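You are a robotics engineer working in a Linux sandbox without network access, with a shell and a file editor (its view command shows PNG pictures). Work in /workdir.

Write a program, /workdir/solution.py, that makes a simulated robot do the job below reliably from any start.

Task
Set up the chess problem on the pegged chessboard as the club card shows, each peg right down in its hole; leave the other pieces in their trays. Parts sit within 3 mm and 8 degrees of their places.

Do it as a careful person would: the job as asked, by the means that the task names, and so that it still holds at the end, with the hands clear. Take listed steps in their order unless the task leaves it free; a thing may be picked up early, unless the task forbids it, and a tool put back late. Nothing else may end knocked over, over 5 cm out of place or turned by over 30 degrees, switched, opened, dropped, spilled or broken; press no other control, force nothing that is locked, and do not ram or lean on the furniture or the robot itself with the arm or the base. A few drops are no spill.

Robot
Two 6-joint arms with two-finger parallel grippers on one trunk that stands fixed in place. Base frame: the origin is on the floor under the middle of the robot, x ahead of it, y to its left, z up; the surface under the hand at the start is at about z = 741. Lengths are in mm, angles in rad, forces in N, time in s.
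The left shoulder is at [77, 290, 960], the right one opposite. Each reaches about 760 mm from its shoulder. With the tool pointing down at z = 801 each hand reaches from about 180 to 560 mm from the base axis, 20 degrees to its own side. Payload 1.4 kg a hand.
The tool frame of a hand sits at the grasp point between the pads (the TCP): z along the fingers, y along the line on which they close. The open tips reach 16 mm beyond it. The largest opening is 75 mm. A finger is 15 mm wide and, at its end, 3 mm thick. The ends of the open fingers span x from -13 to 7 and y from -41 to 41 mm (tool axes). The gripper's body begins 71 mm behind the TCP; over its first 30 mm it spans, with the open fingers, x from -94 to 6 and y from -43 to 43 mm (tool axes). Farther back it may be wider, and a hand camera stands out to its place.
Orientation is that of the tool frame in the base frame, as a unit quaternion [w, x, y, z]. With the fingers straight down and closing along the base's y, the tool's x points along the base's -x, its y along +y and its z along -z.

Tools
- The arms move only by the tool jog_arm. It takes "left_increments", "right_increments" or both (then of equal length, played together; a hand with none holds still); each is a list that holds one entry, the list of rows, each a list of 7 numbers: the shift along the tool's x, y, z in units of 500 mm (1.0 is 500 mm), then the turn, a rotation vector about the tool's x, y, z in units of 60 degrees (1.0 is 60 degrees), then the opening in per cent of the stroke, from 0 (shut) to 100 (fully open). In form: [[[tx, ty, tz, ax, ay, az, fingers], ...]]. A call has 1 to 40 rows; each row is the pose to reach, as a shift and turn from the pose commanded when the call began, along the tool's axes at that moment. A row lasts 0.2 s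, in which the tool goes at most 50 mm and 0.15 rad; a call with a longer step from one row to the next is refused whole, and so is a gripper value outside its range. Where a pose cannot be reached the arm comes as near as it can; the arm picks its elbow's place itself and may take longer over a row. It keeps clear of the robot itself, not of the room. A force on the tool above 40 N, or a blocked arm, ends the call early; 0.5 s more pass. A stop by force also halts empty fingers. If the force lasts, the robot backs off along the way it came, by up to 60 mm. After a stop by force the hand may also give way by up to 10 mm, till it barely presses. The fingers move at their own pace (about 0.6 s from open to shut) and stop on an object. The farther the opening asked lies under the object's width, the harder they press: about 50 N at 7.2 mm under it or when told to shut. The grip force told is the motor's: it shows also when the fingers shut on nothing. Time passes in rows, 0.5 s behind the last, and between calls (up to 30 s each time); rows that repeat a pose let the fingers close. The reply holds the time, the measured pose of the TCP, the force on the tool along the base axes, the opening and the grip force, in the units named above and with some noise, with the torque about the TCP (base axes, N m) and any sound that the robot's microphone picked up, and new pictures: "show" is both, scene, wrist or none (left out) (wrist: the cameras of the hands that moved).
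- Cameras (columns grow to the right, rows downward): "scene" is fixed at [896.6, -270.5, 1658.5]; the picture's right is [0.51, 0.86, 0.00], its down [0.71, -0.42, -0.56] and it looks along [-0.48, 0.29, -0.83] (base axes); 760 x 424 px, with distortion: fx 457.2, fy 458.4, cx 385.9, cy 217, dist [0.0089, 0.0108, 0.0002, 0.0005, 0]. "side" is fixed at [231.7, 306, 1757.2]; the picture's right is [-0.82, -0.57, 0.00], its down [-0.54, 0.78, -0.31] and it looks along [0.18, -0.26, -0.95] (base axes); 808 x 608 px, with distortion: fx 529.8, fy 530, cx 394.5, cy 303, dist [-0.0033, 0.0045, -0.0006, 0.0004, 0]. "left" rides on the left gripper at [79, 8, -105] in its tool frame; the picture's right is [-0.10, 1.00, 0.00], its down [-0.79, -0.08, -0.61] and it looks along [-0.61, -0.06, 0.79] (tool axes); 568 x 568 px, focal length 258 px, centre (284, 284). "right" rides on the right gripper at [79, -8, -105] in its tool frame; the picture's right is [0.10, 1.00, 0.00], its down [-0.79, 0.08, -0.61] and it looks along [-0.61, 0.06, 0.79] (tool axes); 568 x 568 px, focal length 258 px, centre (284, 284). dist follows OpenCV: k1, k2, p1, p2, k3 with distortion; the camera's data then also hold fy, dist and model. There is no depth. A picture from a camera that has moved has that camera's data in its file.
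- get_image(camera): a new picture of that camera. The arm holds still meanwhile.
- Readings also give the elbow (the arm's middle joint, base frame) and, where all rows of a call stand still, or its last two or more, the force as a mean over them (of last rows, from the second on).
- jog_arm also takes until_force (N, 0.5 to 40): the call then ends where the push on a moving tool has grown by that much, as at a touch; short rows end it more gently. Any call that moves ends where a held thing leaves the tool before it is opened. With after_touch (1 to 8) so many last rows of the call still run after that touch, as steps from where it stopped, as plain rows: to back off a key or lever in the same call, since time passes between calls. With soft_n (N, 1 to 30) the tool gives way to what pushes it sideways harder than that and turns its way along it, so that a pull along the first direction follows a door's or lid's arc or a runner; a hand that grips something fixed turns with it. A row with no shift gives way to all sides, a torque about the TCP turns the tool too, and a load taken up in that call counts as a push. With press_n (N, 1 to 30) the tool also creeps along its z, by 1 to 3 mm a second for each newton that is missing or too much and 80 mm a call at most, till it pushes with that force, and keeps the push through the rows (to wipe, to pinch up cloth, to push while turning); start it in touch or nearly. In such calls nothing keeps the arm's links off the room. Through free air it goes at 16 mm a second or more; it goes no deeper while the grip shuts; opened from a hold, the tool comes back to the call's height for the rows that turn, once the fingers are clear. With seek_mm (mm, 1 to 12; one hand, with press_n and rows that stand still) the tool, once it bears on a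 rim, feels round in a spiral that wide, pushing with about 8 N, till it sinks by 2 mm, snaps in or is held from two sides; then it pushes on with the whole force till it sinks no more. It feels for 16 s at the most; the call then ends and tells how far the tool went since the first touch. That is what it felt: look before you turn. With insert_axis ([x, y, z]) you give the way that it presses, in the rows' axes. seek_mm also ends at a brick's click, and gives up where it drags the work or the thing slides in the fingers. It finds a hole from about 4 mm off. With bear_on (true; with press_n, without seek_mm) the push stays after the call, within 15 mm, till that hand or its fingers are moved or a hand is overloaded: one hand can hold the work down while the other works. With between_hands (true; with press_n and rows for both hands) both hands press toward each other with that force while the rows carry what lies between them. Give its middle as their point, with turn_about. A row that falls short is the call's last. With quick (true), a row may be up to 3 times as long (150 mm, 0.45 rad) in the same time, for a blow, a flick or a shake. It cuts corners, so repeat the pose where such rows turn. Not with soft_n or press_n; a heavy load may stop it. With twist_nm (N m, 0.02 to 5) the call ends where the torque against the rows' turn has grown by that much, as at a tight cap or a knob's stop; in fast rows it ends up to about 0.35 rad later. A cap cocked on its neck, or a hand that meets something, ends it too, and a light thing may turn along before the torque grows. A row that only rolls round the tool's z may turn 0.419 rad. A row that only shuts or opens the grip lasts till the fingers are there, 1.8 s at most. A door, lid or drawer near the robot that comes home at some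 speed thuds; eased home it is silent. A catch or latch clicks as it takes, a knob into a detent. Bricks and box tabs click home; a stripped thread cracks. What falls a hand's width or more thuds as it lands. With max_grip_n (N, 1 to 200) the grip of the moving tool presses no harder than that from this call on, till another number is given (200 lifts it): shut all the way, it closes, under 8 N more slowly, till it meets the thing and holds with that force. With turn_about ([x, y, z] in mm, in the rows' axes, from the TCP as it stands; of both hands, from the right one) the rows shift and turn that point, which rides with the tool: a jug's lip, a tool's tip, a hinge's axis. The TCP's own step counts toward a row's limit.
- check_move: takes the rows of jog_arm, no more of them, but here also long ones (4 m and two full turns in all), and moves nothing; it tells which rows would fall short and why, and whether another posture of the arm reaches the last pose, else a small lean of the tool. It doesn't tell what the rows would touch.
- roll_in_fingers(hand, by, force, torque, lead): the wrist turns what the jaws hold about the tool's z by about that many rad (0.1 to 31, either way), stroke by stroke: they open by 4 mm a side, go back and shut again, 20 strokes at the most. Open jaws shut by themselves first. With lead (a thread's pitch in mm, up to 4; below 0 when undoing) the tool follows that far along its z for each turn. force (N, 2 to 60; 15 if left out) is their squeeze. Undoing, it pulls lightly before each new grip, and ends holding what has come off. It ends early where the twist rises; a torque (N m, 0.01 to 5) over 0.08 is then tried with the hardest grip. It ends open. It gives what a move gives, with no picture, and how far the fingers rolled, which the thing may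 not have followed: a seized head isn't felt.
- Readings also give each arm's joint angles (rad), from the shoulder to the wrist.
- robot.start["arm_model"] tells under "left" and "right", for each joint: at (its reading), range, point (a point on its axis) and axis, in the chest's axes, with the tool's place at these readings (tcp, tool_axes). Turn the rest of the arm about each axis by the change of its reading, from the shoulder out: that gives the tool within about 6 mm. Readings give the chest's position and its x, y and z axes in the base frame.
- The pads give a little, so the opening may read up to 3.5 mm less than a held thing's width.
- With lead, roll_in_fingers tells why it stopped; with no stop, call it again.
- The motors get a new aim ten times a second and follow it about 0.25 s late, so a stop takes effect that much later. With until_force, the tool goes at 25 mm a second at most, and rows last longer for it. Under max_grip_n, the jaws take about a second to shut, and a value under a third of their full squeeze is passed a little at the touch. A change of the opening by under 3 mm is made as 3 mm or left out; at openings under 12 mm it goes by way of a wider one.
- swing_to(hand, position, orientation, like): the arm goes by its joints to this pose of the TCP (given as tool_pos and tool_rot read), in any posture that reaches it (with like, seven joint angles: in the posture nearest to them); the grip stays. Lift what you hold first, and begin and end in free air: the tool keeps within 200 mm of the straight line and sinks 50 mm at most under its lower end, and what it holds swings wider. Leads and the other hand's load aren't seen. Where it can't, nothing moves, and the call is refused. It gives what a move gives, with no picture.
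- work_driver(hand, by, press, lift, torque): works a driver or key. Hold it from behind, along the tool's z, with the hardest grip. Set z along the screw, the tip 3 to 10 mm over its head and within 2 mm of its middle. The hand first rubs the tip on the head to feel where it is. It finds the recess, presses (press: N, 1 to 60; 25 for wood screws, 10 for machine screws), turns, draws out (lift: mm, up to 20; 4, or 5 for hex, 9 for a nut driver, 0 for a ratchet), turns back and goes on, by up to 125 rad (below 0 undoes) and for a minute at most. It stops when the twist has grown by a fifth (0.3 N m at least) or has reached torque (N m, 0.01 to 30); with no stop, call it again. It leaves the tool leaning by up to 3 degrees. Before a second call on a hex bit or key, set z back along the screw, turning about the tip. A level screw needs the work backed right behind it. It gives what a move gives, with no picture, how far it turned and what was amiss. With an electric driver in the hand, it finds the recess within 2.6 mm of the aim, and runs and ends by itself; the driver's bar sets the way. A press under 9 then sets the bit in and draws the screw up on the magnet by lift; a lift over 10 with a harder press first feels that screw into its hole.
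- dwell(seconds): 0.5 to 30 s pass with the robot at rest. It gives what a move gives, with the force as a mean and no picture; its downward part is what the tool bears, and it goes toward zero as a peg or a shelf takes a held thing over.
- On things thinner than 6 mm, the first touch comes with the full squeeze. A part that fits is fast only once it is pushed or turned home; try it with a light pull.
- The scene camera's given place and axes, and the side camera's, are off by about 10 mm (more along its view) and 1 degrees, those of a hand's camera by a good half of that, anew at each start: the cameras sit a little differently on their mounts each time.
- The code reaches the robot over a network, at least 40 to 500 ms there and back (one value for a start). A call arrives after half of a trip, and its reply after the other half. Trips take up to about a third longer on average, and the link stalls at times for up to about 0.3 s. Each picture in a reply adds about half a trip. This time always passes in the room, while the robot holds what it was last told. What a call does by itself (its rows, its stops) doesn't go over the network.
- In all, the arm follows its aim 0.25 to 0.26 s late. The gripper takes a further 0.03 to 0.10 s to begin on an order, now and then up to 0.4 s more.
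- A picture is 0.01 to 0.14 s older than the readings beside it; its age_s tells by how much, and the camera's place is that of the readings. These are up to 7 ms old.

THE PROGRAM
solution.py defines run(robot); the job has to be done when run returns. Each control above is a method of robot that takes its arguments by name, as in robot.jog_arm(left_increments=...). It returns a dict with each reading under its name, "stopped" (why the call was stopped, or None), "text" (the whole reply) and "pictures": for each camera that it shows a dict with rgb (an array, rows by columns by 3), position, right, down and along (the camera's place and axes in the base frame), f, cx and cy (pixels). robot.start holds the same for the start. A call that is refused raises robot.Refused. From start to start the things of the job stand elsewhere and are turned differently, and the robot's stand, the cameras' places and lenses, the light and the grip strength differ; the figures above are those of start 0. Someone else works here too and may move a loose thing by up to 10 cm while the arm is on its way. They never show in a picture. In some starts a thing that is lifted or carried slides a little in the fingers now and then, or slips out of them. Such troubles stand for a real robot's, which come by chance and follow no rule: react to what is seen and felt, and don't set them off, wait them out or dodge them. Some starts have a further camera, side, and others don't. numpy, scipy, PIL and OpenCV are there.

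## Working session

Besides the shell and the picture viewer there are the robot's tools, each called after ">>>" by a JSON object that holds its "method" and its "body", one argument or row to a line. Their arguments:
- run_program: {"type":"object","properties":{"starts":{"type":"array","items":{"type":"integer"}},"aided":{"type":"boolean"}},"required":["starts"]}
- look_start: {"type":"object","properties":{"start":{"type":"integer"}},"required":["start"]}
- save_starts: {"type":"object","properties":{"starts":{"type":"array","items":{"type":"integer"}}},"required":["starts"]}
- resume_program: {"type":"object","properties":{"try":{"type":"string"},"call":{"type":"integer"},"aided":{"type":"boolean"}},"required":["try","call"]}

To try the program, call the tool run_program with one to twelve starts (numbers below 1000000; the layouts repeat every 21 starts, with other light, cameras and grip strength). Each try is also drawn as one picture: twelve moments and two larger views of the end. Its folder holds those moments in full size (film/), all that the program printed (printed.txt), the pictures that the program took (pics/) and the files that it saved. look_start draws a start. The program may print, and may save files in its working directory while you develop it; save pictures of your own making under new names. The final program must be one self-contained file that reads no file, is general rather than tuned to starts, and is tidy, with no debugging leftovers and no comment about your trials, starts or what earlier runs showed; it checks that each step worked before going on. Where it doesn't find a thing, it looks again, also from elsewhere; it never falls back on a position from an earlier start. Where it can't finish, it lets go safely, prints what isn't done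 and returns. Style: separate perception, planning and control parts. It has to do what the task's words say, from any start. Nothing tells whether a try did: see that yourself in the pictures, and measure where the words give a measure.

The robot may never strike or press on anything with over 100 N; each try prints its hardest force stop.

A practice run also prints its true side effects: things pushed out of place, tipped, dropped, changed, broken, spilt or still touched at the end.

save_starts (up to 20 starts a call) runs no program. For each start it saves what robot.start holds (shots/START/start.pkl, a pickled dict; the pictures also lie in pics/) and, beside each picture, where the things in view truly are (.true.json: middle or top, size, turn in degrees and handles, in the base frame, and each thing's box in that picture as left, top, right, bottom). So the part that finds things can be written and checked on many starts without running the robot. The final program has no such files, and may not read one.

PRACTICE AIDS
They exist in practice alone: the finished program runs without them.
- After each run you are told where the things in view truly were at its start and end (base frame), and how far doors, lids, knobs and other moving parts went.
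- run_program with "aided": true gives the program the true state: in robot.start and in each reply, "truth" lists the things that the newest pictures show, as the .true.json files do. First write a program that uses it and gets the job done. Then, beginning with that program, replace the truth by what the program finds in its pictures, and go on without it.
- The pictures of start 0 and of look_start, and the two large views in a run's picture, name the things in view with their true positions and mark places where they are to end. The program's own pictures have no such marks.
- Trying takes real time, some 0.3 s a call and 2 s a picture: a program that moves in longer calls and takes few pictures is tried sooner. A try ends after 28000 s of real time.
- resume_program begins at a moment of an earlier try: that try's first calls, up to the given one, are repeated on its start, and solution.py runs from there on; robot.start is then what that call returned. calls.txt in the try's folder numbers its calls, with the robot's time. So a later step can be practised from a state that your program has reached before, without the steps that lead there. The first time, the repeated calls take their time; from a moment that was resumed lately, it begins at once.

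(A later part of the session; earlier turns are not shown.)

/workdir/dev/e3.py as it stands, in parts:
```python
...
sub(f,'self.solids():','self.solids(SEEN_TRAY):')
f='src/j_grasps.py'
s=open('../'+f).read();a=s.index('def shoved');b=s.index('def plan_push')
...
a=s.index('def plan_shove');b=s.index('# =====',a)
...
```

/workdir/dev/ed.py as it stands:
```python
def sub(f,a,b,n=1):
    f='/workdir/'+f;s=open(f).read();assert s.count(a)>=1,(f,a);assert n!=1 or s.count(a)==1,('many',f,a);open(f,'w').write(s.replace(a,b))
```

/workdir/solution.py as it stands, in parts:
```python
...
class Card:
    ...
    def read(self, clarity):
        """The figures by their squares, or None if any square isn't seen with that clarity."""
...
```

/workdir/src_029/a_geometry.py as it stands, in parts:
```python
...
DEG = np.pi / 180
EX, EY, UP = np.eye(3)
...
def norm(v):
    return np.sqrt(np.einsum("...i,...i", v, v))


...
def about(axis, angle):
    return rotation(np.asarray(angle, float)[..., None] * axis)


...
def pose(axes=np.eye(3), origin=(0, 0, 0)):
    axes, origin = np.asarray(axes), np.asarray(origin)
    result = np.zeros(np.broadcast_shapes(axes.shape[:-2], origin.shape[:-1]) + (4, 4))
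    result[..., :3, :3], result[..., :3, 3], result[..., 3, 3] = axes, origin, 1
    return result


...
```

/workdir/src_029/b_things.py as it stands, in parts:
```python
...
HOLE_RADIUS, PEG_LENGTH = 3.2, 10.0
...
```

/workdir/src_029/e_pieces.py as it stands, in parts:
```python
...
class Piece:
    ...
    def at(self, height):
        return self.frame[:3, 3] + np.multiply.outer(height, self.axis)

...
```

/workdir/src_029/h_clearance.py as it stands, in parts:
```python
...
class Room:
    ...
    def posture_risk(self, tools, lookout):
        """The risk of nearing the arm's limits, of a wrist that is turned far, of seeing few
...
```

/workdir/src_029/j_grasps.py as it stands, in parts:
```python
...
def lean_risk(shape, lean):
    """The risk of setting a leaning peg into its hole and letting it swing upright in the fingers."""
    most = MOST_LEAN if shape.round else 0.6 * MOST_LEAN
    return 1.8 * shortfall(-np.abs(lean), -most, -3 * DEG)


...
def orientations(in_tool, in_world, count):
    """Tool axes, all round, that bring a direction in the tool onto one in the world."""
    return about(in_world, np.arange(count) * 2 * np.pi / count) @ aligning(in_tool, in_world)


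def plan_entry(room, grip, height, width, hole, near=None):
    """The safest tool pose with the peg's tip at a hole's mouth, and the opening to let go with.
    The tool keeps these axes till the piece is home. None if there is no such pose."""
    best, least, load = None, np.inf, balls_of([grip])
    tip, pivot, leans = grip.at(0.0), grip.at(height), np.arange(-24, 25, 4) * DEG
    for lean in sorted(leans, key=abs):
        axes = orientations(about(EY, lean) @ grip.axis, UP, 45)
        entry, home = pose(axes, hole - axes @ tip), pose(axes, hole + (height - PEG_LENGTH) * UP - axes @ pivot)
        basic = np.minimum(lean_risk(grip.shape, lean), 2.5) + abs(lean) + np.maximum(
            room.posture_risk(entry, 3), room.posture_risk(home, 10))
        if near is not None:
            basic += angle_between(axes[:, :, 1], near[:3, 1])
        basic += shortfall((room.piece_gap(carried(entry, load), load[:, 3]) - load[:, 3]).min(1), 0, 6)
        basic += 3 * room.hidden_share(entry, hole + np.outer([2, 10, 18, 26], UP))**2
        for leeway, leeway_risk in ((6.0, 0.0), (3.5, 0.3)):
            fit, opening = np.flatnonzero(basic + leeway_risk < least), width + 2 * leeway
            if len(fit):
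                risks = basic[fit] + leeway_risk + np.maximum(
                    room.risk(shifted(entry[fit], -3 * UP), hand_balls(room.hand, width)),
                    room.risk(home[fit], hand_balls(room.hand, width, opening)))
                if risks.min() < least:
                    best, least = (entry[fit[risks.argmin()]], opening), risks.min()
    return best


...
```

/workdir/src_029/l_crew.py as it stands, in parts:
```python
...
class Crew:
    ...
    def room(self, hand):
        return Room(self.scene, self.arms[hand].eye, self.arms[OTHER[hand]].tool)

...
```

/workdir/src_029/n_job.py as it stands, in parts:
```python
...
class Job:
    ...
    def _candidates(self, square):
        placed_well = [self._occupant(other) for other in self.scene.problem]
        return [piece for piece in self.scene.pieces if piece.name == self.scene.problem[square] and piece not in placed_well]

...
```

```bash
cd /workdir && cat src/m_handling.py src/n_job.py
```

```text
# ======================================================================================
# Control: handling a piece.
# ======================================================================================

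class Handler:
    """Handles one piece with one hand. At a hole, the other hand's camera helps."""

    FIRM_GRIP, LOOSE_GRIP = 34.0, 6.0

    def __init__(self, crew, piece, hold):
        self.crew, self.scene, self.piece, self.hold = crew, crew.scene, piece, hold
        self.hand, self.arm = hold.hand, crew.arms[hold.hand]
        self.goal = piece.frame @ hold.tool  # The tool pose that is being worked toward.
        self.grip = None  # While the piece is held: the piece as it lies in the tool's frame.

    def _aim_at_piece(self, least_agreement=Tracker.GOOD_FIT):
        """Looks at the resting piece; returns the tool pose for the hold."""
        view = self.crew.look(self.hand, self.piece.middle)
        spot = self.piece.at(self.hold.height)
        seen, agreement = self.scene.sighted([view], self.piece, self.hold.height)
        if self.scene.lose_vanished([view], spot) or agreement < least_agreement:
            raise Setback(f"things round the {self.piece} aren't where they were")
        return shifted(self.piece.frame @ self.hold.tool, seen.at(self.hold.height) - spot + (self.arm.tool - view.tool)[:3, 3])

    def _reach(self):
        """Brings the hand down to the hold in stages, looking at each; returns the way back up."""
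        goal = self.goal
        up = unit(UP - goal[:3, 1] * goal[2, 1])
        top = out_of(self.piece.frame, self.piece.shape.corners)[:, 2].max()
        clear = up * (top + 11 - out_of(goal, FINGERTIP * UP)[2])
        self.crew.park(OTHER[self.hand])
        self.crew.travel(self.hand, shifted(goal, clear + 30 * up), self.hold.opening, 20.0)
        self.arm.glide(shifted(self._aim_at_piece(), clear))
        goal = self._aim_at_piece()
        self.arm.settle(goal[:3, 3] + clear - 3 * up, tolerance=(1.0, 1.0, 3.0))
        self.arm.nudge(goal[:3, 3] + up - self.arm.tool[:3, 3], 4.0)
        tolerance = np.array([1.2, 1.2, 2.0 if self.piece.upright else 0.9])
        blind = Room(self.scene, self.arm.eye, ignore=[self.piece]).hidden_share(goal, self.piece.core) > 0.6
        for leniency in np.array([[0.3, 0.3, 0.3], [0.8, 0.8, 1.6], [2.0, 2.0, 3.0]]):
            self.arm.settle(goal[:3, 3], tolerance=tolerance + leniency / 3, tries=3)
            if not blind:
                goal = self._aim_at_piece(0.8 * Tracker.GOOD_FIT)
            if norm((goal[:3, 3] - self.arm.tool[:3, 3]) / (tolerance + leniency)) < 1:
                return clear
        raise Setback(f"the fingers don't get down to the {self.piece}")

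    def shove(self, stroke):
        clear = self._reach()
        end = self.arm.tool[:3, 3] + stroke
        self.arm.nudge(stroke, 2.0)
        self.arm.nudge(max((end - self.arm.tool[:3, 3]) @ unit(stroke), 0) * unit(stroke), 2.0)
        self.arm.rise(clear[2] + 20)
        height = self.hold.height
        seen, agreement = self.scene.sighted([self.crew.look(self.hand, end)], self.piece, height)
        if agreement > Tracker.GOOD_FIT and norm(seen.at(height) - self.piece.at(height)) < 2.5:
            raise Setback(f"the shove hasn't moved the {self.piece}")

    def pick(self):
        self._reach()
        self.arm.set_fingers(0.0, max_grip_n=self.FIRM_GRIP)
        self.scene.pieces.remove(self.piece)
        grip = replace(self.piece, frame=inverse(self.hold.tool))
        turn = turn_of(aligning(grip.axis, grip.axis * [1, abs(grip.axis[1]) > 0.85, 1]))
        self.grip = grip.moved(np.r_[0, 0, 0, turn], grip.at(self.hold.height))
        self._check_fingers()
        self.arm.rise(16, 4.0)
        self.arm.rise(14, 7.0)
        hidden_by_fingers = self.hold.height == ON_PEG and self.grip.axis[0] < 0
        if not hidden_by_fingers:
            self._measure([self.crew.look(self.hand, self.piece.middle)])

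    @property
    def held(self):
        """The held piece, where it is now."""
        return replace(self.grip, frame=self.arm.tool @ self.grip.frame)

    def _check_fingers(self):
        if self.arm.shut_on_nothing:
            raise Setback(f"the {self.piece} isn't in the fingers")

    def _measure(self, views, doubt=1.0):
        """Measures how the piece lies in the fingers; the first view is this hand's."""
        self._check_fingers()
        held, axes = self.held, views[0].tool[:3, :3]
        off_middle, most = self.grip.at(self.hold.height)[1], 0.7 if held.shape.round else 3.0
        held.frame = shifted(held.frame, (np.clip(off_middle, -most, most) - off_middle) * axes[:, 1])
        seen, agreement = Tracker(self.scene, views, held).follow_held(held, held.at(self.hold.height), axes, doubt)
        if agreement < Tracker.GOOD_FIT:
            raise Setback(f"the {self.piece} isn't seen in the fingers")
        self.grip = replace(seen, frame=inverse(self.arm.tool) @ seen.frame)

    def _carry(self, tool):
        self.crew.travel(self.hand, tool, margin=16.0, load=balls_of([self.grip]))
        self._check_fingers()

    def _let_go(self, opening):
        """Opens the fingers and takes them up, clear of the piece."""
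        self.piece.frame, self.grip = self.held.frame, None
        self.scene.pieces.append(self.piece)
        self.arm.set_fingers(opening)
        self.arm.rise(42)

    def lay_down(self, *choices):
        """Lays the held piece down like one of some stops, from the first list that has a feasible one."""
        for stops in choices:
            tool = plan_laying(self.crew.room(self.hand), self.grip, self.arm.opening, stops)
            if tool is not None:
                break
        else:
            raise Setback(f"there is no way to lay the {self.piece} down")
        self.goal = tool
        self._carry(shifted(tool, 45 * UP))
        self.crew.look(self.hand, tool[:3, 3])
        self.arm.glide(shifted(tool, 3 * UP))
        self.arm.settle(tool[:3, 3], tolerance=(4.0, 4.0, 1.0), tries=3)
        self._let_go(self.arm.opening + 12)

    def _plan_entry(self, hole, near=None):
        plan = plan_entry(Room(self.scene, self.arm.eye), self.grip, self.hold.height, self.arm.opening, hole, near)
        if plan is None:
            raise Setback(f"the {self.piece} can't be set in as it is held")
        self.goal = plan[0]
        return plan

    def _watch(self, hole):
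        """Measures the held piece with both cameras; returns where its peg's tip is from the hole."""
        self._measure([self.crew.look(hand, hole) for hand in (self.hand, OTHER[self.hand])], 0.6)
        if self.crew.confused:
            raise Setback("the board isn't where it was")
        return self.held.at(0.0) - hole

    def _post_lookout(self, entry):
        """Brings the other camera to where it will see the peg go in."""
        lookout = best_lookout(self.crew.room(OTHER[self.hand]), replace(self.grip, frame=entry @ self.grip.frame),
                               (entry @ self.arm.eye.mount)[:3, 3], placed(entry, hand_balls(self.hand, self.arm.opening)))
        if lookout is None:
            raise Setback("the other camera has no sight of the hole")
        self.crew.travel(OTHER[self.hand], lookout)

    def _come_over(self, hole):
        """Brings the peg over a hole and the other camera beside it; returns the opening to let go
        with. Where the piece turns out to lie otherwise in the fingers, the hand comes in anew."""
        entry, _ = self._plan_entry(hole)
        for _ in range(4):
            self.crew.park(OTHER[self.hand])
            self._carry(shifted(entry, 32 * UP))
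            self._measure([self.crew.look(self.hand, hole)])
            entry, _ = self._plan_entry(hole, entry)
            if self.arm.turn_to(entry) > 14 * DEG:
                continue
            self.arm.glide(shifted(entry, 15 * UP))
            self._post_lookout(entry)
            self._watch(hole)
            entry, opening = self._plan_entry(hole, entry)
            if self.arm.turn_to(entry) < 14 * DEG:
                self.arm.glide(shifted(entry, 6 * UP), 4.0)
                return opening
        raise Setback(f"the {self.piece} doesn't stay put in the fingers")

    def _aim_tip(self, hole):
        """Brings the peg's tip just over the hole's middle."""
        for tolerance in (0.8, 0.9, 1.1, 1.3):
            tip = self.held.at(0.0) - hole
            if tip[2] < 4 < norm(tip[:2]):
                self.arm.rise(7 - tip[2], 3.0)
            self.arm.settle(hole + 2.5 * UP, self.grip.at(0.0), (0.5, 0.5, 1.6))
            if norm(self._watch(hole)[:2]) < tolerance:
                break

    def _lower_tip(self, hole, depth):
        """Lowers the peg's tip to a depth in the hole, or till it is held up. Returns how deep it is
        seen in the hole, whose place then also tells how the piece leans."""
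        travel = self.held.at(0.0)[2] - hole[2] + depth + 9
        while travel > 1 and not self.arm.resists(-UP):
            miss = hole - depth * UP - self.held.at(0.0)
            if miss[2] > -0.7:
                break
            sink = min(max(-miss[2], 1.0), 4.0, travel)
            self.arm.nudge(0.5 * level(miss).clip(-1.5, 1.5) - sink * UP, 2.0)
            travel -= sink
        tip = self._watch(hole)
        if tip[2] > -1.5 or norm(tip[:2]) > max(3.0, 0.5 - 0.8 * tip[2]):
            return 0.0
        self._peg_is_at(hole + tip[2] / 2 * UP)
        return -tip[2]

    def _peg_is_at(self, place):
        """Takes the piece to have swung in the fingers so that its axis runs through a place."""
        pivot = self.grip.at(self.hold.height)
        swing = aligning(self.grip.axis, pivot - into(self.arm.tool, place))
        self.grip = self.grip.moved(np.r_[0, 0, 0, turn_of(swing)], pivot)

    def _stand_up(self, hole, depth):
        """With the peg's tip in the hole, leads the piece upright; it swings in the loosened grip."""
        self.arm.set_fingers(0.0, max_grip_n=self.LOOSE_GRIP)
        pivot, tip = self.grip.at(self.hold.height), hole - np.clip(depth - 1, 3.5, 6) * UP
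        for axis in (unit(self.held.axis + UP), UP):
            self.arm.settle(tip + self.hold.height * axis, pivot, (1.5, 1.5, 2.0), 3)
        self._peg_is_at(tip)

    def _enter(self, hole):
        """Sets the peg's tip into the hole, stands the piece up and lowers it; tells if it is in."""
        self._aim_tip(hole)
        for upright in np.array([5, 5.5, 7]) * DEG:
            lean = angle_between(self.held.axis, UP)
            depth = self._lower_tip(hole, np.interp(lean / DEG, [5, 10, 25], [6.5, 5.0, 3.5]))
            if not depth:
                break
            if angle_between(self.held.axis, UP) < upright:
                return self._lower_tip(hole, PEG_LENGTH) > 6
            self._stand_up(hole, depth)
        return False

    def _back_out(self, hole):
        """Lifts the peg clear of the board, takes a firm grip again and measures the piece."""
        self.arm.rise(5 + max(hole[2] - self.held.at(0.0)[2], 0), 3.0)
        self.arm.set_fingers(0.0, max_grip_n=self.FIRM_GRIP)
        self._watch(hole)

    def set_in(self, hole):
        """Sets the held piece right down in a hole, lets go and checks that it sits there."""
        opening, planned = self._come_over(hole), self.grip
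        for misses in itertools.count(1):
            if self._enter(hole):
                break
            self._back_out(hole)
            if misses == 6:
                raise Setback(f"the peg of the {self.piece} doesn't go in")
            if misses == 3:
                self.scene.failed_poses.append(self.goal)
            if misses == 3 or angle_between(self.grip.axis, planned.axis) > 10 * DEG:
                opening, planned = self._come_over(hole), self.grip
        self._let_go(opening)
        if not self.scene.check_seat([self.crew.look(hand, hole) for hand in HANDS], self.piece, hole):
            raise Setback(f"the {self.piece} isn't seen sitting in its hole")

    def recover(self, stops):
        """After a setback: gets the hand clear and lays down what it still holds."""
        for _ in range(3):
            self.scene.failed_poses.append(self.goal)
            if self.grip is not None and self.arm.shut_on_nothing:
                self.piece.frame, self.grip = self.held.frame, None
                self.scene.lose(self.piece)
            try:
                if self.arm.tool[2, 3] < TABLE + OVER_ANY_PIECE:
                    self.arm.rise(25)
                self.crew.park(OTHER[self.hand])
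                if self.grip is not None:
                    self.lay_down(stops)
                return
            except Setback as setback:
                print(f"Trying another way out, as {setback}.")
        if self.grip is not None:
            self._put_down_here()

    def _put_down_here(self):
        """Lowers the held piece to just above whatever is beneath it, and lets go."""
        drops = np.arange(0, 400, 2.0)
        balls = np.vstack([hand_balls(self.hand, self.arm.opening + 8), balls_of([self.grip])])
        gaps = self.crew.room(self.hand).gap(shifted(self.arm.tool, -np.outer(drops, UP)), balls)
        self.arm.nudge(-drops[np.argmax(gaps < 2)] * UP, 6.0)
        self._let_go(self.arm.opening + 8)
# ======================================================================================
# Control: the job.
# ======================================================================================

class Job:
    """Fills the card's squares, far ones first, and looks again after every setback."""

    MOST_STEPS = 12  # For one square.

    def __init__(self, robot):
        self.crew = Crew(robot)
        self.scene, self.steps = self.crew.scene, {}

    def _occupant(self, square):
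        """The right piece if it sits on its square, else None."""
        hole = self.scene.board.hole(square)
        return next((piece for piece in self.scene.pieces
                     if piece.name == self.scene.problem[square] and piece.sits_in(hole)), None)

    def open_squares(self):
        """The squares still to be filled: those far off and those that will be hemmed in come first."""
        holes = {square: self.scene.board.hole(square) for square in self.scene.problem}
        urgency = {square: hole[0] + 12 * sum(norm(hole - other) < 1.2 * SQUARE for other in holes.values())
                   for square, hole in holes.items() if self._occupant(square) is None}
        return sorted(urgency, key=urgency.get, reverse=True)

    def _candidates(self, square):
        placed_well = [self._occupant(other) for other in self.scene.problem]
        return [piece for piece in self.scene.pieces if piece.name == self.scene.problem[square] and piece not in placed_well]

    def _router(self, piece, ignore=()):
        return Router(self.scene, [arm.eye for arm in self.crew.arms.values()], piece, ignore)

    def _areas(self):
        """The frames of the table's parts: the trays from the left, then the table's front and the board."""
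        board = self.scene.board.frame
        fronts = [pose(about(UP, -np.pi / 2), board[:3, 3] + [-240, aside, 0]) for aside in (-200, 200)]
        return sorted((tray.frame for tray in self.scene.trays), key=lambda frame: -frame[1, 3]) + fronts + [board]

    def _search_for(self, square):
        """Looks for a piece for a square: where it was last seen, then all over the table."""
        frames = self._areas()
        for piece in [lost for lost in self.scene.lost if lost.name == self.scene.problem[square]]:
            self.crew.examine(piece, (-50, -15, 20, 55), 170)
            frames.sort(key=lambda frame: norm(frame[:3, 3] - piece.middle))
        for frame in frames:
            if not self._candidates(square):
                self.crew.survey(frame, (50 - 5 * (self.steps[square] % 4)) * DEG)
        if not self._candidates(square):
            self.steps[square] += self.MOST_STEPS // 3
            raise Setback(f"the {' '.join(self.scene.problem[square])} isn't found")

    def _handle(self, router, plan):
        """Carries out a route's next move, or a shove."""
        handler = Handler(self.crew, router.piece, plan.hold)
        try:
            if isinstance(plan, Shove):
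                handler.shove(plan.stroke)
                return
            handler.pick()
            if plan.stop.upright:
                handler.set_in(plan.stop.at(PEG_LENGTH))
            else:
                handler.lay_down([plan.stop], router.table_spots)
        except Setback:
            handler.recover(router.table_spots)
            raise

    def _make_way(self, router, least_gain):
        """For a piece that is hard to take: moves a needed neighbour that is in the way to a spare
        hole, or shoves the piece, if that lowers the risk by enough. Tells if it did either."""
        piece, wanted = router.piece, router.taking_risk - least_gain
        needed = [other for square in self.open_squares() for other in self._candidates(square) if other is not piece]
        for other in needed:
            if norm(other.middle - piece.middle) < 200 and self._router(piece, [other]).taking_risk + 0.3 < wanted:
                its_router = self._router(other)
                route = its_router.route_to(its_router.spare_holes)
                if route.hold is not None:
                    self._handle(its_router, route)
                    return True
        shove = Shove() if piece.upright else plan_shove(self.scene, router.rooms.values(), piece)
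        if shove.risk < wanted:
            self._handle(router, shove)
            return True
        return False

    def _advance(self, square):
        """Takes a piece one move nearer to a square."""
        hole = self.scene.board.hole(square)
        self.steps[square] += 1
        if not self._candidates(square):
            self._search_for(square)
            return
        piece = min(self._candidates(square), key=lambda piece: norm(piece.middle - hole) - 150 * piece.upright - 2000 * min(piece.agreement, 0.68))
        if not self.scene.is_seated(piece):
            for tray in self.scene.trays:
                if tray.gap(piece.middle) < 50:
                    self.crew.check_tray(tray)
            self.crew.examine(piece)
            piece = next((seen for seen in self._candidates(square) if norm(seen.middle - piece.middle) < 25), None)
            if piece is None:
                return
        router = self._router(piece)
        if router.taking_risk < 2.4 or not self._make_way(router, 0.8 + 0.2 * self.steps[square]):
            route = router.route_to([standing_in(piece, hole)])
            if route.hold is None:
                self.steps[square] += self.MOST_STEPS // 3
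                raise Setback(f"there is no way for the {piece} to {square}")
            self._handle(router, route)

    def _persist(self, step, *choices):
        """Carries out a step with each of some choices in turn, till it works."""
        for choice in choices[:-1]:
            try:
                return step(choice)
            except Setback as setback:
                print(f"Looking again, as {setback}.")
        return step(choices[-1])

    def take_stock(self):
        """Finds board, trays and pieces. Pieces that were set on the board are taken to have gone with it."""
        seated = [replace(piece, frame=inverse(self.scene.board.frame) @ piece.frame)
                  for piece in self.scene.pieces + self.scene.lost if self.scene.is_seated(piece)]
        self._persist(self.crew.find_furniture, 4, 6, 8)
        self.scene.pieces = [replace(piece, frame=self.scene.board.frame @ piece.frame) for piece in seated]
        self.scene.problem = self.scene.problem or self.crew.read_card()
        if seated:
            self.crew.inspect_board()
        for frame in self._areas()[:4 if self.steps else 2]:
            self._persist(partial(self.crew.survey, frame), 40 * DEG, 30 * DEG)
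        self.steps, self.crew.surprises = dict.fromkeys(self.scene.problem, 0), 0

    def work(self):
        """Works till a look over the board shows the job done, which it tells, or till it is stuck."""
        inspections = 0
        while not self.crew.confused and inspections < 4:
            squares = [square for square in self.open_squares() if self.steps[square] < self.MOST_STEPS]
            if self.open_squares() and not squares:
                break
            try:
                if squares:
                    self._advance(squares[0])
                else:
                    inspections += 1
                    self.crew.inspect_board()
                    if not self.open_squares():
                        return True
            except Setback as setback:
                print(f"Looking again, as {setback}.")
        return False

    def clear_hands(self):
        for hand in HANDS * 2:
            try:
                self.crew.park(hand)
            except Setback as setback:
                print(f"The {hand} hand isn't out of the way yet, as {setback}.")

    def undone(self):
        """What is left to do, in words."""
        if self.scene.board is None or not self.scene.problem:
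            return "the board, the trays or the card couldn't be made out"
        return ", ".join(f"no {' '.join(self.scene.problem[square])} is seen on {square}"
                         for square in self.open_squares()) or "the last look over the board"


def run(robot):
    job = Job(robot)
    for _ in range(4):
        try:
            job.take_stock()
            done = job.work()
        except Setback as setback:
            print(f"Starting over, as {setback}.")
            done = False
        job.clear_hands()
        if done:
            print("The problem is set up.")
            return
    print(f"Not done: {job.undone()}.")
```

```bash
cd /workdir/dev && export OMP_NUM_THREADS=1 OPENBLAS_NUM_THREADS=1 && python - <<'P'
from ed import sub
sub('src/j_grasps.py','''    tip, pivot, leans = grip.at(0.0), grip.at(height), np.arange(-24, 25, 4) * DEG
    for lean in sorted(leans, key=abs):
        axes = orientations(about(EY, lean) @ grip.axis, UP, 45)
        entry, home = pose(axes, hole - axes @ tip), pose(axes, hole + (height - PEG_LENGTH) * UP - axes @ pivot)
        basic = np.minimum(lean_risk(grip.shape, lean), 2.5) + abs(lean) + np.maximum(
            room.posture_risk(entry, 3), room.posture_risk(home, 10))
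''','''    tip, pivot, leans = grip.at(0.0), grip.at(height), np.arange(-24, 25, 2) * DEG
    for lean in sorted(leans, key=abs):
        leaning_risk = min(lean_risk(grip.shape, lean), 2.5) + abs(lean)
        if leaning_risk >= least:
            break
        axes = orientations(about(EY, lean) @ grip.axis, UP, 45)
        entry, home = pose(axes, hole - axes @ tip), pose(axes, hole + (height - PEG_LENGTH) * UP - axes @ pivot)
        basic = leaning_risk + np.maximum(room.posture_risk(entry, 3), room.posture_risk(home, 10))
''')
sub('src/n_job.py','''        piece = min(self._candidates(square), key=lambda piece: norm(piece.middle - hole) - 150 * piece.upright - 2000 * min(piece.agreement, 0.68))
''','''        piece = max(self._candidates(square),
                    key=lambda one: 2000 * min(one.agreement, 0.68) + 150 * one.upright - norm(one.middle - hole))
''')
P
grep -n "def shortfall" -A6 ../src/*.py; python q60.py | grep -v slack; cd ..; ./build.sh; awk 'length>120{print FILENAME": "FNR": "length}' src/*.py | wc -l;  awk 'length>120{print FILENAME": "FNR": "length}' src/*.py
```

```text
../src/h_clearance.py:164:def shortfall(value, needed, wanted):
../src/h_clearance.py-165-    """Zero from the wanted value on, one at the needed value, infinite below it."""
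../src/h_clearance.py-166-    return np.where(value < needed, np.inf, np.clip((wanted - value) / (wanted - needed), 0, 1)**2)
56 1.17 [ 0.9  0.  11.4] 24 11.0
60 2.27 [ 3.4  0.  13.9] 48 13.0
54 [-2.7, 0.3, 6] True
52 [-1.1, 0, 5.4] True
59 [-1.8, 0, 11.9] True
2936 lines
13
src/d_furniture.py: 206: 125
src/e_pieces.py: 185: 121
src/f_card.py: 44: 122
src/f_card.py: 50: 126
src/f_card.py: 73: 122
src/h_clearance.py: 69: 122
src/j_grasps.py: 131: 123
src/j_grasps.py: 272: 124
src/k_arm.py: 55: 121
src/l_crew.py: 131: 123
src/m_handling.py: 23: 128
src/m_handling.py: 135: 123
src/n_job.py: 29: 126
```

```bash
cd /workdir && cat src/a_geometry.py src/b_things.py
```

```text
"""Sets up the chess problem of the club card on the pegged chessboard."""

import itertools
from dataclasses import dataclass, replace
from functools import cached_property, partial

import cv2
import numpy as np
from scipy import ndimage
from scipy.linalg import cho_factor, cho_solve
from scipy.spatial import ConvexHull
from scipy.spatial.distance import cdist
from scipy.spatial.transform import Rotation

# ======================================================================================
# Geometry. Poses are 4 x 4 matrices in the base frame; lengths in mm, angles in rad.
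# ======================================================================================

DEG = np.pi / 180
EX, EY, UP = np.eye(3)
DICE = np.vstack([np.eye(3), -np.eye(3)])


def unit(v):
    v = np.asarray(v, float)
    return v / np.maximum(np.linalg.norm(v, axis=-1, keepdims=True), 1e-9)


def norm(v):
    return np.sqrt(np.einsum("...i,...i", v, v))


def level(v):
    """The horizontal part of a vector."""
    return np.asarray(v, float) * [1, 1, 0]


def angle_between(a, b):
    return np.arccos(np.clip(np.sum(unit(a) * unit(b), axis=-1), -1, 1))


def rotation(vector):
    """The rotation matrices of rotation vectors."""
    vector = np.array(vector, float)
    if vector.ndim == 1:
        return cv2.Rodrigues(vector)[0]
    return Rotation.from_rotvec(vector.reshape(-1, 3)).as_matrix().reshape(vector.shape + (3,))


def about(axis, angle):
    return rotation(np.asarray(angle, float)[..., None] * axis)


def turn_of(matrix):
    """The rotation vector of a rotation matrix or pose."""
    return Rotation.from_matrix(np.array(matrix[..., :3, :3])).as_rotvec()


def aligning(a, b):
    """The least rotation that turns the direction a into the direction b."""
    return rotation(unit(np.cross(a, b)) * angle_between(a, b))


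def pose(axes=np.eye(3), origin=(0, 0, 0)):
    axes, origin = np.asarray(axes), np.asarray(origin)
    result = np.zeros(np.broadcast_shapes(axes.shape[:-2], origin.shape[:-1]) + (4, 4))
    result[..., :3, :3], result[..., :3, 3], result[..., 3, 3] = axes, origin, 1
    return result


def inverse(frame):
    axes = np.swapaxes(frame[..., :3, :3], -1, -2)
    return pose(axes, -(axes @ frame[..., :3, 3:])[..., 0])


def shifted(frame, shift):
    return pose(frame[..., :3, :3], frame[..., :3, 3] + shift)


def out_of(frame, points):
    """Points given in a frame, as seen from the frame's parent."""
    return np.asarray(points, float) @ frame[:3, :3].T + frame[:3, 3]


def into(frame, points):
    """Points given in a frame's parent, as seen from the frame."""
    return (np.asarray(points, float) - frame[:3, 3]) @ frame[:3, :3]


def carried(frames, points):
    """Points that ride on each of some frames."""
    return points[:, :3] @ np.swapaxes(frames[..., :3, :3], -1, -2) + frames[..., None, :3, 3]


def placed(frame, balls, margin=0.0):
    """Balls (x, y, z, radius) given in a frame, as seen from its parent and grown by a margin."""
    return np.c_[carried(frame, balls), balls[:, 3] + margin]


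def twisted(frame, twist):
    """A frame shifted by twist[:3] and turned about its own origin by twist[3:]."""
    return pose(rotation(twist[..., 3:]) @ frame[..., :3, :3], frame[..., :3, 3] + twist[..., :3])


def twist_between(a, b):
    return np.r_[b[:3, 3] - a[:3, 3], turn_of(b[:3, :3] @ a[:3, :3].T)]


def bearing(v):
    return np.arctan2(v[..., 1], v[..., 0])


def lattice(xs, ys, zs=(0.0,)):
    """All points with the given coordinates, as a list."""
    return np.stack(np.meshgrid(xs, ys, zs, indexing="ij"), -1).reshape(-1, 3).astype(float)


BALL_CORNERS = unit(lattice(*[[-1, 0, 1]] * 3))

# ======================================================================================
# The robot's build. The right arm is the mirror image of the left one.
# ======================================================================================

HANDS = ("left", "right")
OTHER = {"left": "right", "right": "left"}
SIDE = {"left": 1.0, "right": -1.0}
JOINT_RANGE = np.array([[-2.583, 3.019], [-1.536, 2.059], [0.035, 2.65],  # Folded more, the arm meets itself.
                        [-1.536, 1.536], [0.035, 3.107], [-2.059, 2.059]])
JOINT_OFFSETS = np.array([[60, 300, 960], [20, 0, 0], [0, 0, 264],
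                          [-60, 0, 245], [0, 0, 74], [0, 0, 0]], float)
JOINT_AXES = np.array([-UP, EY, EY, EY, -EX, EY])
WRIST_TO_TCP = np.array([44.0, 0.0, 166.3])
TOOL_AXES_AT_ZERO = np.array([EX, UP, -EY]).T
UPPER_ARM, FOREARM, WRIST_LINK = norm(JOINT_OFFSETS[2:5])
STRAIGHT_ELBOW = np.arctan2(60, 245)
FULL_OPENING = 75.0
FINGERTIP, TIP_BACK, TIP_FRONT = 17.4, -6.3, 6.9  # The tool's z at the fingers' ends, and their span in x.
TRUNK_EDGE = np.array([160.0, 890.0])  # x and z of the upper front edge of the bar that carries the arms.


def mirrored(hand, frame):
    flip = np.diag([1, SIDE[hand], 1, 1])
    return flip @ frame @ flip


def shoulder(hand):
    return JOINT_OFFSETS[0] * [1, SIDE[hand], 1]


def arm_chain(hand, joints):
    """For joint angles: the joints' places, their axes and the tool's pose."""
    axes, place, places, directions = np.eye(3), np.zeros(joints.shape[:-1] + (3,)), [], []
    for k in range(6):
        place = place + axes @ JOINT_OFFSETS[k]
        axes = axes @ about(JOINT_AXES[k], joints[..., k])
        places.append(place)
        directions.append(axes @ JOINT_AXES[k])
    axes = axes @ TOOL_AXES_AT_ZERO
    flip = np.array([1, SIDE[hand], 1])
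    return (np.stack(places, -2) * flip, np.stack(directions, -2) * flip * SIDE[hand],
            mirrored(hand, pose(axes, place + axes @ WRIST_TO_TCP)))


def tool_at(hand, joints):
    return arm_chain(hand, joints)[2]


def joints_for(hand, tool):
    """The joint angles for tool poses, and the arm's slack there: about how many mm the
    tool stays inside the limits of joints and reach (negative if it is beyond them)."""
    tool = mirrored(hand, tool)
    wrist = tool[..., :3, 3] - tool[..., :3, :3] @ WRIST_TO_TCP - JOINT_OFFSETS[0]
    swing = -bearing(wrist)
    axes = about(UP, swing) @ tool[..., :3, :3] @ TOOL_AXES_AT_ZERO.T
    pitch = np.arctan2(-axes[..., 0, 1], -axes[..., 2, 1]) % (2 * np.pi)
    bend = np.arccos(np.clip(axes[..., 1, 1], -1, 1))
    roll = np.arctan2(-axes[..., 1, 0], axes[..., 1, 2])
    out = norm(wrist[..., :2]) - JOINT_OFFSETS[1, 0] - WRIST_LINK * np.sin(pitch)
    rise = wrist[..., 2] - WRIST_LINK * np.cos(pitch)
    span = np.hypot(out, rise)
    fold = np.arccos(np.clip((span**2 - UPPER_ARM**2 - FOREARM**2) / (2 * UPPER_ARM * FOREARM), -1, 1))
    lift = np.arctan2(out, rise) - np.arctan2(FOREARM * np.sin(fold), UPPER_ARM + FOREARM * np.cos(fold))
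    elbow = fold + STRAIGHT_ELBOW
    joints = np.stack([swing, lift, elbow, pitch - lift - elbow, bend, roll], -1)
    room = np.minimum(joints - JOINT_RANGE[:, 0], JOINT_RANGE[:, 1] - joints).min(-1)
    return joints, np.minimum(200 * room, UPPER_ARM + FOREARM - span)


def unstretched(hand, tools):
    """Tool poses, drawn toward the shoulder where the elbow would come straight and could lock."""
    inward = unit(level(shoulder(hand) - tools[:, :3, 3]))
    for _ in range(40):
        stretched = joints_for(hand, tools)[0][:, 2] < STRAIGHT_ELBOW + 0.15
        if not stretched.any():
            break
        tools = shifted(tools, stretched[:, None] * inward)
    return tools


def facing(heading, tilt=0.0):
    """Tool axes with the camera looking toward a heading and the fingers pointing down, then
    tilted so that they point ahead, which lowers the camera."""
    return about(UP, heading) @ np.diag([-1.0, 1.0, -1.0]) @ about(EY, -np.asarray(tilt))
# The open left gripper's outline as its camera sees it (tool frame), how each corner follows
# the opening, and the corners at which a sharp edge to the next one begins.
GRIPPER_CORNERS = np.array([
    [6.3, -62.33, -65.41], [6.3, -62.2, -52.7], [6.3, -44.74, -10.89], [6.3, -40.05, 16.0],
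    [6.3, -37.38, 16.0], [-4.89, -37.38, 16.0], [-17.58, -37.55, 2.76], [-55.01, -40.2, -37.84],
    [-1.38, -15.13, -68.75], [-1.19, -3.19, -68.86], [6.3, 2.5, -74.58], [6.3, 2.44, -68.06],
    [6.3, 6.12, -62.39], [6.3, 25.05, -62.42], [-44.89, 39.36, -27.56], [-17.58, 37.55, 2.76],
    [-4.89, 37.38, 16.0], [6.3, 37.38, 16.0], [6.3, 40.05, 16.0], [6.3, 44.74, -10.89],
    [6.3, 60.4, -48.82], [6.3, 60.54, -53.16], [6.3, 60.57, -68.12]])
GRIPPER_TRAVEL = np.array([-0.5] * 8 + [0.0] * 2 + [0.5] * 13)
GRIPPER_EDGES = np.array([0, 1, 2, 3, 4, 5, 6, 8, 10, 12, 14, 15, 16, 17, 18, 19, 21])


def gripper_outline(hand, opening):
    return (GRIPPER_CORNERS + np.outer(GRIPPER_TRAVEL * (opening - FULL_OPENING), EY)) * [1, SIDE[hand], 1]


# ======================================================================================
# The things of the job. The frames of board and trays lie on the table, under their middles.
# ======================================================================================

TABLE = 741.0  # All heights count from the table; what it differs from this goes into the arms' errors.
SQUARE, BOARD_HALF, BOARD_TOP = 30.0, 140.0, 22.0
TRAY_HALF = np.array([130.0, 155.0])
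TRAY_FLOOR, RIM_TOP, RIM_WIDTH = 5.0, 10.7, 4.0
RIM_OUTLINE = 9.0  # The height at which the outline of the rounded rim is seen.
RACK_MIDDLE, RACK_HALF, RACK_TOP = np.array([0.0, -30.0]), np.array([90.0, 65.0]), 17.0
RACK_HOLES = lattice([-60, 0, 60], [-65, 5], [RACK_TOP])
HOLE_RADIUS, PEG_LENGTH = 3.2, 10.0
COLOURS = ("white", "black")
SQUARES = [file + rank for file in "abcdefgh" for rank in "12345678"]


def box(middle, half, top):
    """The low and high corner of a box that stands on the table."""
    return np.r_[np.subtract(middle, half), 0.0], np.r_[np.add(middle, half), top]


def tray_boxes(rim_top):
    """A tray's floor, its rack and the four sides of its rim."""
    return [box([0, 0], TRAY_HALF, TRAY_FLOOR), box(RACK_MIDDLE, RACK_HALF, RACK_TOP)] + [
        box(way * (TRAY_HALF - RIM_WIDTH / 2), np.where(way, RIM_WIDTH / 2, TRAY_HALF), rim_top)
        for way in np.array([[1, 0], [-1, 0], [0, 1], [0, -1]])]


BOARD_BOX, SOLID_TRAY, SEEN_TRAY = box([0, 0], BOARD_HALF, BOARD_TOP), tray_boxes(RIM_TOP), tray_boxes(RIM_OUTLINE)


def ball_profile(middle, radius, start):
    angles = np.linspace(np.arcsin((start - middle) / radius), 1.4, 9)
    return list(zip(middle + radius * np.sin(angles), radius * np.cos(angles)))


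class Shape:
    """A kind of piece. Its frame sits at the peg's tip, with z up its axis. It is turned to a
    profile of (height, radius); slabs of (half thickness, [(height, x)]) are added to that."""

    FOOT = [(0, 1.4), (3, 2.9), (10, 2.9), (10.01, 9.5), (14, 9.5)]

    def __init__(self, kind, profile, slabs=()):
        self.kind, self.profile, self.round = kind, np.array(self.FOOT + profile, float), not slabs
        edges = np.diff(self.profile, axis=0)
        hollow = 1 + np.flatnonzero(edges[:-1, 0] * edges[1:, 1] > edges[:-1, 1] * edges[1:, 0])
        circle = about(UP, np.arange(28) * np.pi / 14)[:, :, 0] * 1.004
        self.parts = [np.vstack([radius * circle + height * UP for height, radius in self.profile[first:last + 1]])
                      for first, last in zip(np.r_[0, hollow], np.r_[hollow, len(edges)])]
        self.parts += [np.array([[x, y, height] for height, x in outline for y in (-half, half)], float)
                       for half, outline in slabs]
        self.corners = np.vstack(self.parts)
        self.firsts = np.cumsum([0] + [len(part) for part in self.parts])
        self.length = self.corners[:, 2].max()
        self.rolls = [0.0] if self.round else np.arange(30, 360, 60) * DEG

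    @cached_property
    def _faces(self):
        return [np.unique(ConvexHull(part).equations.round(4), axis=0) for part in self.parts]

    def contains(self, points):
        return np.any([(points @ faces[:, :3].T + faces[:, 3]).max(-1) < 0 for faces in self._faces], axis=0)

    @cached_property
    def filling(self):
        """Points a millimetre apart all through the piece."""
        points = lattice(np.arange(-11, 12), np.arange(-10, 11), np.arange(0.5, self.length))
        return points[self.contains(points)]

    @cached_property
    def balls(self):
        """Balls along the axis that hold the piece."""
        heights = np.linspace(3, self.length - 3, int(self.length / 6))
        return np.array([[0, 0, height, 1 + norm(self.filling[np.abs(self.filling[:, 2] - height) < 3, :2]).max()]
                         for height in heights])

    @cached_property
    def resting_tilt(self):
        """How far the axis is from the vertical when the piece lies on its flank."""
        head = self.corners[self.corners[:, 2] > 25]
        return np.pi / 2 + np.arctan((9.5 - head[:, 1]) / (head[:, 2] - 14)).min()

    def width_at(self, height):
        """The width that pads meet round a height."""
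        return 2 * norm(self.filling[np.abs(self.filling[:, 2] - height) < 6, :2]).max()

    @cached_property
    def _distances(self):
        outside = np.ones((31, 31, int(self.length) + 8), bool)
        outside[tuple((self.filling + [15, 15, 3.5]).round().astype(int).T)] = False
        return np.where(outside, ndimage.distance_transform_edt(outside) - 0.4,
                        0.6 - ndimage.distance_transform_edt(~outside))

    def gap(self, points):
        """How far points lie outside the piece; below zero inside it."""
        cells = points + [15, 15, 3.5]
        inner = np.clip(cells, 0, np.array(self._distances.shape) - 1)
        gap = norm(cells - inner)
        near = gap < 20
        gap[near] += ndimage.map_coordinates(self._distances, inner[near].T, order=1)
        gap[~near] += 4
        return gap


SHAPES = {shape.kind: shape for shape in (
    Shape("king", [(16, 7.4), (40, 4.6), (42, 7.5), (44, 4.8), (55, 7.3), (57, 3), (57.2, 1.8), (62, 1.8),
                   (62.1, 3.4), (65.5, 3.4), (65.6, 1.8), (69, 1.8)]),
    Shape("queen", [(16, 7.3), (39, 4.1), (40.7, 7.2), (42.7, 4.2), (54.8, 8.1), (55.7, 3)]
          + ball_profile(57.8, 2.4, 56.3)),
    Shape("bishop", [(16, 7.0), (33, 3.8), (34.7, 6.8), (36.5, 3.8), (39, 5.5), (41.5, 6.0), (45, 4.8)]
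          + ball_profile(51.2, 2.0, 49.9)),
    Shape("rook", [(16, 7.4), (34, 5.8), (35.5, 8.1), (42.5, 8.1), (45.8, 7.7)]),
    Shape("pawn", [(16, 6.5), (25.3, 3.6), (26.8, 5.8)] + ball_profile(33.4, 6.0, 28.3)),
    Shape("knight", [(16, 7.6), (19.3, 7.0)],
          [(4.0, [(19.3, 5.2), (48.8, 1.0), (48.8, 0), (41, -6), (31, -8), (19.3, -6.4)]),
           (3.4, [(45, 2.2), (36, 9.8), (33, 8.6), (32.3, 5.5), (38, 1)])]))}
```

```bash
cd /workdir && awk 'length>120{print FILENAME": "FNR": "$0}' src/*.py; python - <<'P'
import ast,collections
s=open('/workdir/solution.py').read();t=ast.parse(s)
uses=collections.Counter();defs=[]
for n in ast.walk(t):
    if isinstance(n,ast.Name) and isinstance(n.ctx,ast.Load):uses[n.id]+=1
    elif isinstance(n,ast.Attribute) and isinstance(n.ctx,ast.Load):uses[n.attr]+=1
    elif isinstance(n,ast.keyword) and n.arg: uses['kw:'+n.arg]+=1
for n in ast.walk(t):
    if isinstance(n,(ast.FunctionDef,ast.ClassDef)):defs.append((n.name,n.lineno))
    elif isinstance(n,ast.Name) and isinstance(n.ctx,ast.Store):defs.append((n.id,n.lineno))
    elif isinstance(n,ast.Attribute) and isinstance(n.ctx,ast.Store):defs.append((n.attr,n.lineno))
    elif isinstance(n,ast.alias):defs.append((n.asname or n.name,0))
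print([d for d in defs if not uses[d[0]] and d[0]!='_' and not d[0].startswith('__')])
# unused locals/args
for f in ast.walk(t):
    if isinstance(f,ast.FunctionDef):
        loads={n.id for n in ast.walk(f) if isinstance(n,ast.Name) and isinstance(n.ctx,ast.Load)}
        st={n.id for n in ast.walk(f) if isinstance(n,ast.Name) and isinstance(n.ctx,ast.Store)}|{a.arg for a in f.args.args}
        u=st-loads-{'_','self'}
        if u:print(f.name,f.lineno,u)
import builtins
alld={d[0] for d in defs}|{a.arg for n in ast.walk(t) if isinstance(n,ast.arguments) for a in n.args+n.kwonlyargs+[x for x in (n.vararg,n.kwarg) if x]}|set(dir(builtins))|{h.name for h in ast.walk(t) if isinstance(h,ast.ExceptHandler)}
print({n.id for n in ast.walk(t) if isinstance(n,ast.Name) and isinstance(n.ctx,ast.Load)}-alld)
P
grep -n "open(\|pickle\|truth\|imwrite\|imread\|np.load\|np.save\|print(" solution.py
```

```text
src/d_furniture.py: 206:                 turn, row, column = np.unravel_index(np.argmax(matches * (apart < 14) * turns[:, None, None]), matches.shape)
src/e_pieces.py: 185:         return twist_rows(points[keep], sensitivity, piece.middle), -miss, np.clip(rise / (22 if by_colour else 1), 0, 1)
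src/f_card.py: 44:         match = np.abs(cv2.matchTemplate(sample(view.colour.mean(2), pixels), np.outer(ramp, ramp), cv2.TM_CCOEFF_NORMED))
src/f_card.py: 50:         mapping = cv2.findHomography(((numbers - 3) @ quarter_turns + 4) * cell - 0.5, pixels[tuple(places.astype(int).T)])[0]
src/f_card.py: 73:                 patterns.append((kind, np.c_[np.ones(len(places)), places, sample(drawing, 8 * (places + offset + 0.5))]))
src/h_clearance.py: 69:         self.pieces = [piece for piece in scene.pieces if piece not in ignore] + list(filter(scene.is_seated, scene.lost))
src/j_grasps.py: 131:             basic = risks + 0.3 * row + shortfall(-beyond_pad(carried(inverse(tools), piece.at([ON_PEG])))[:, 0], 0.5, 3.0)
src/j_grasps.py: 272:     tools = pose(axes, level(piece.at(height) - 30 * way - axes[:, :, 2] * FINGERTIP) + np.outer(floor + lift - bottom, UP))
src/k_arm.py: 55:             if reply["stopped"] or "would meet" in reply["text"] or norm(self.command[:3, 3] - self.reading[:3, 3]) > 40:
src/l_crew.py: 131:         views = [self.look_at(hand, corner, 275, side * turn, 60 * DEG) for side in (-1, 1) for corner in corners[::-side]]
src/m_handling.py: 23:         return shifted(self.piece.frame @ self.hold.tool, seen.at(self.hold.height) - spot + (self.arm.tool - view.tool)[:3, 3])
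src/m_handling.py: 135:                                (entry @ self.arm.eye.mount)[:3, 3], placed(entry, hand_balls(self.hand, self.arm.opening)))
src/n_job.py: 29:         return [piece for piece in self.scene.pieces if piece.name == self.scene.problem[square] and piece not in placed_well]
[]
set()
2743:                print(f"Trying another way out, as {setback}.")
2873:                print(f"Looking again, as {setback}.")
2905:                print(f"Looking again, as {setback}.")
2913:                print(f"The {hand} hand isn't out of the way yet, as {setback}.")
2930:            print(f"Starting over, as {setback}.")
2934:            print("The problem is set up.")
2936:    print(f"Not done: {job.undone()}.")
```

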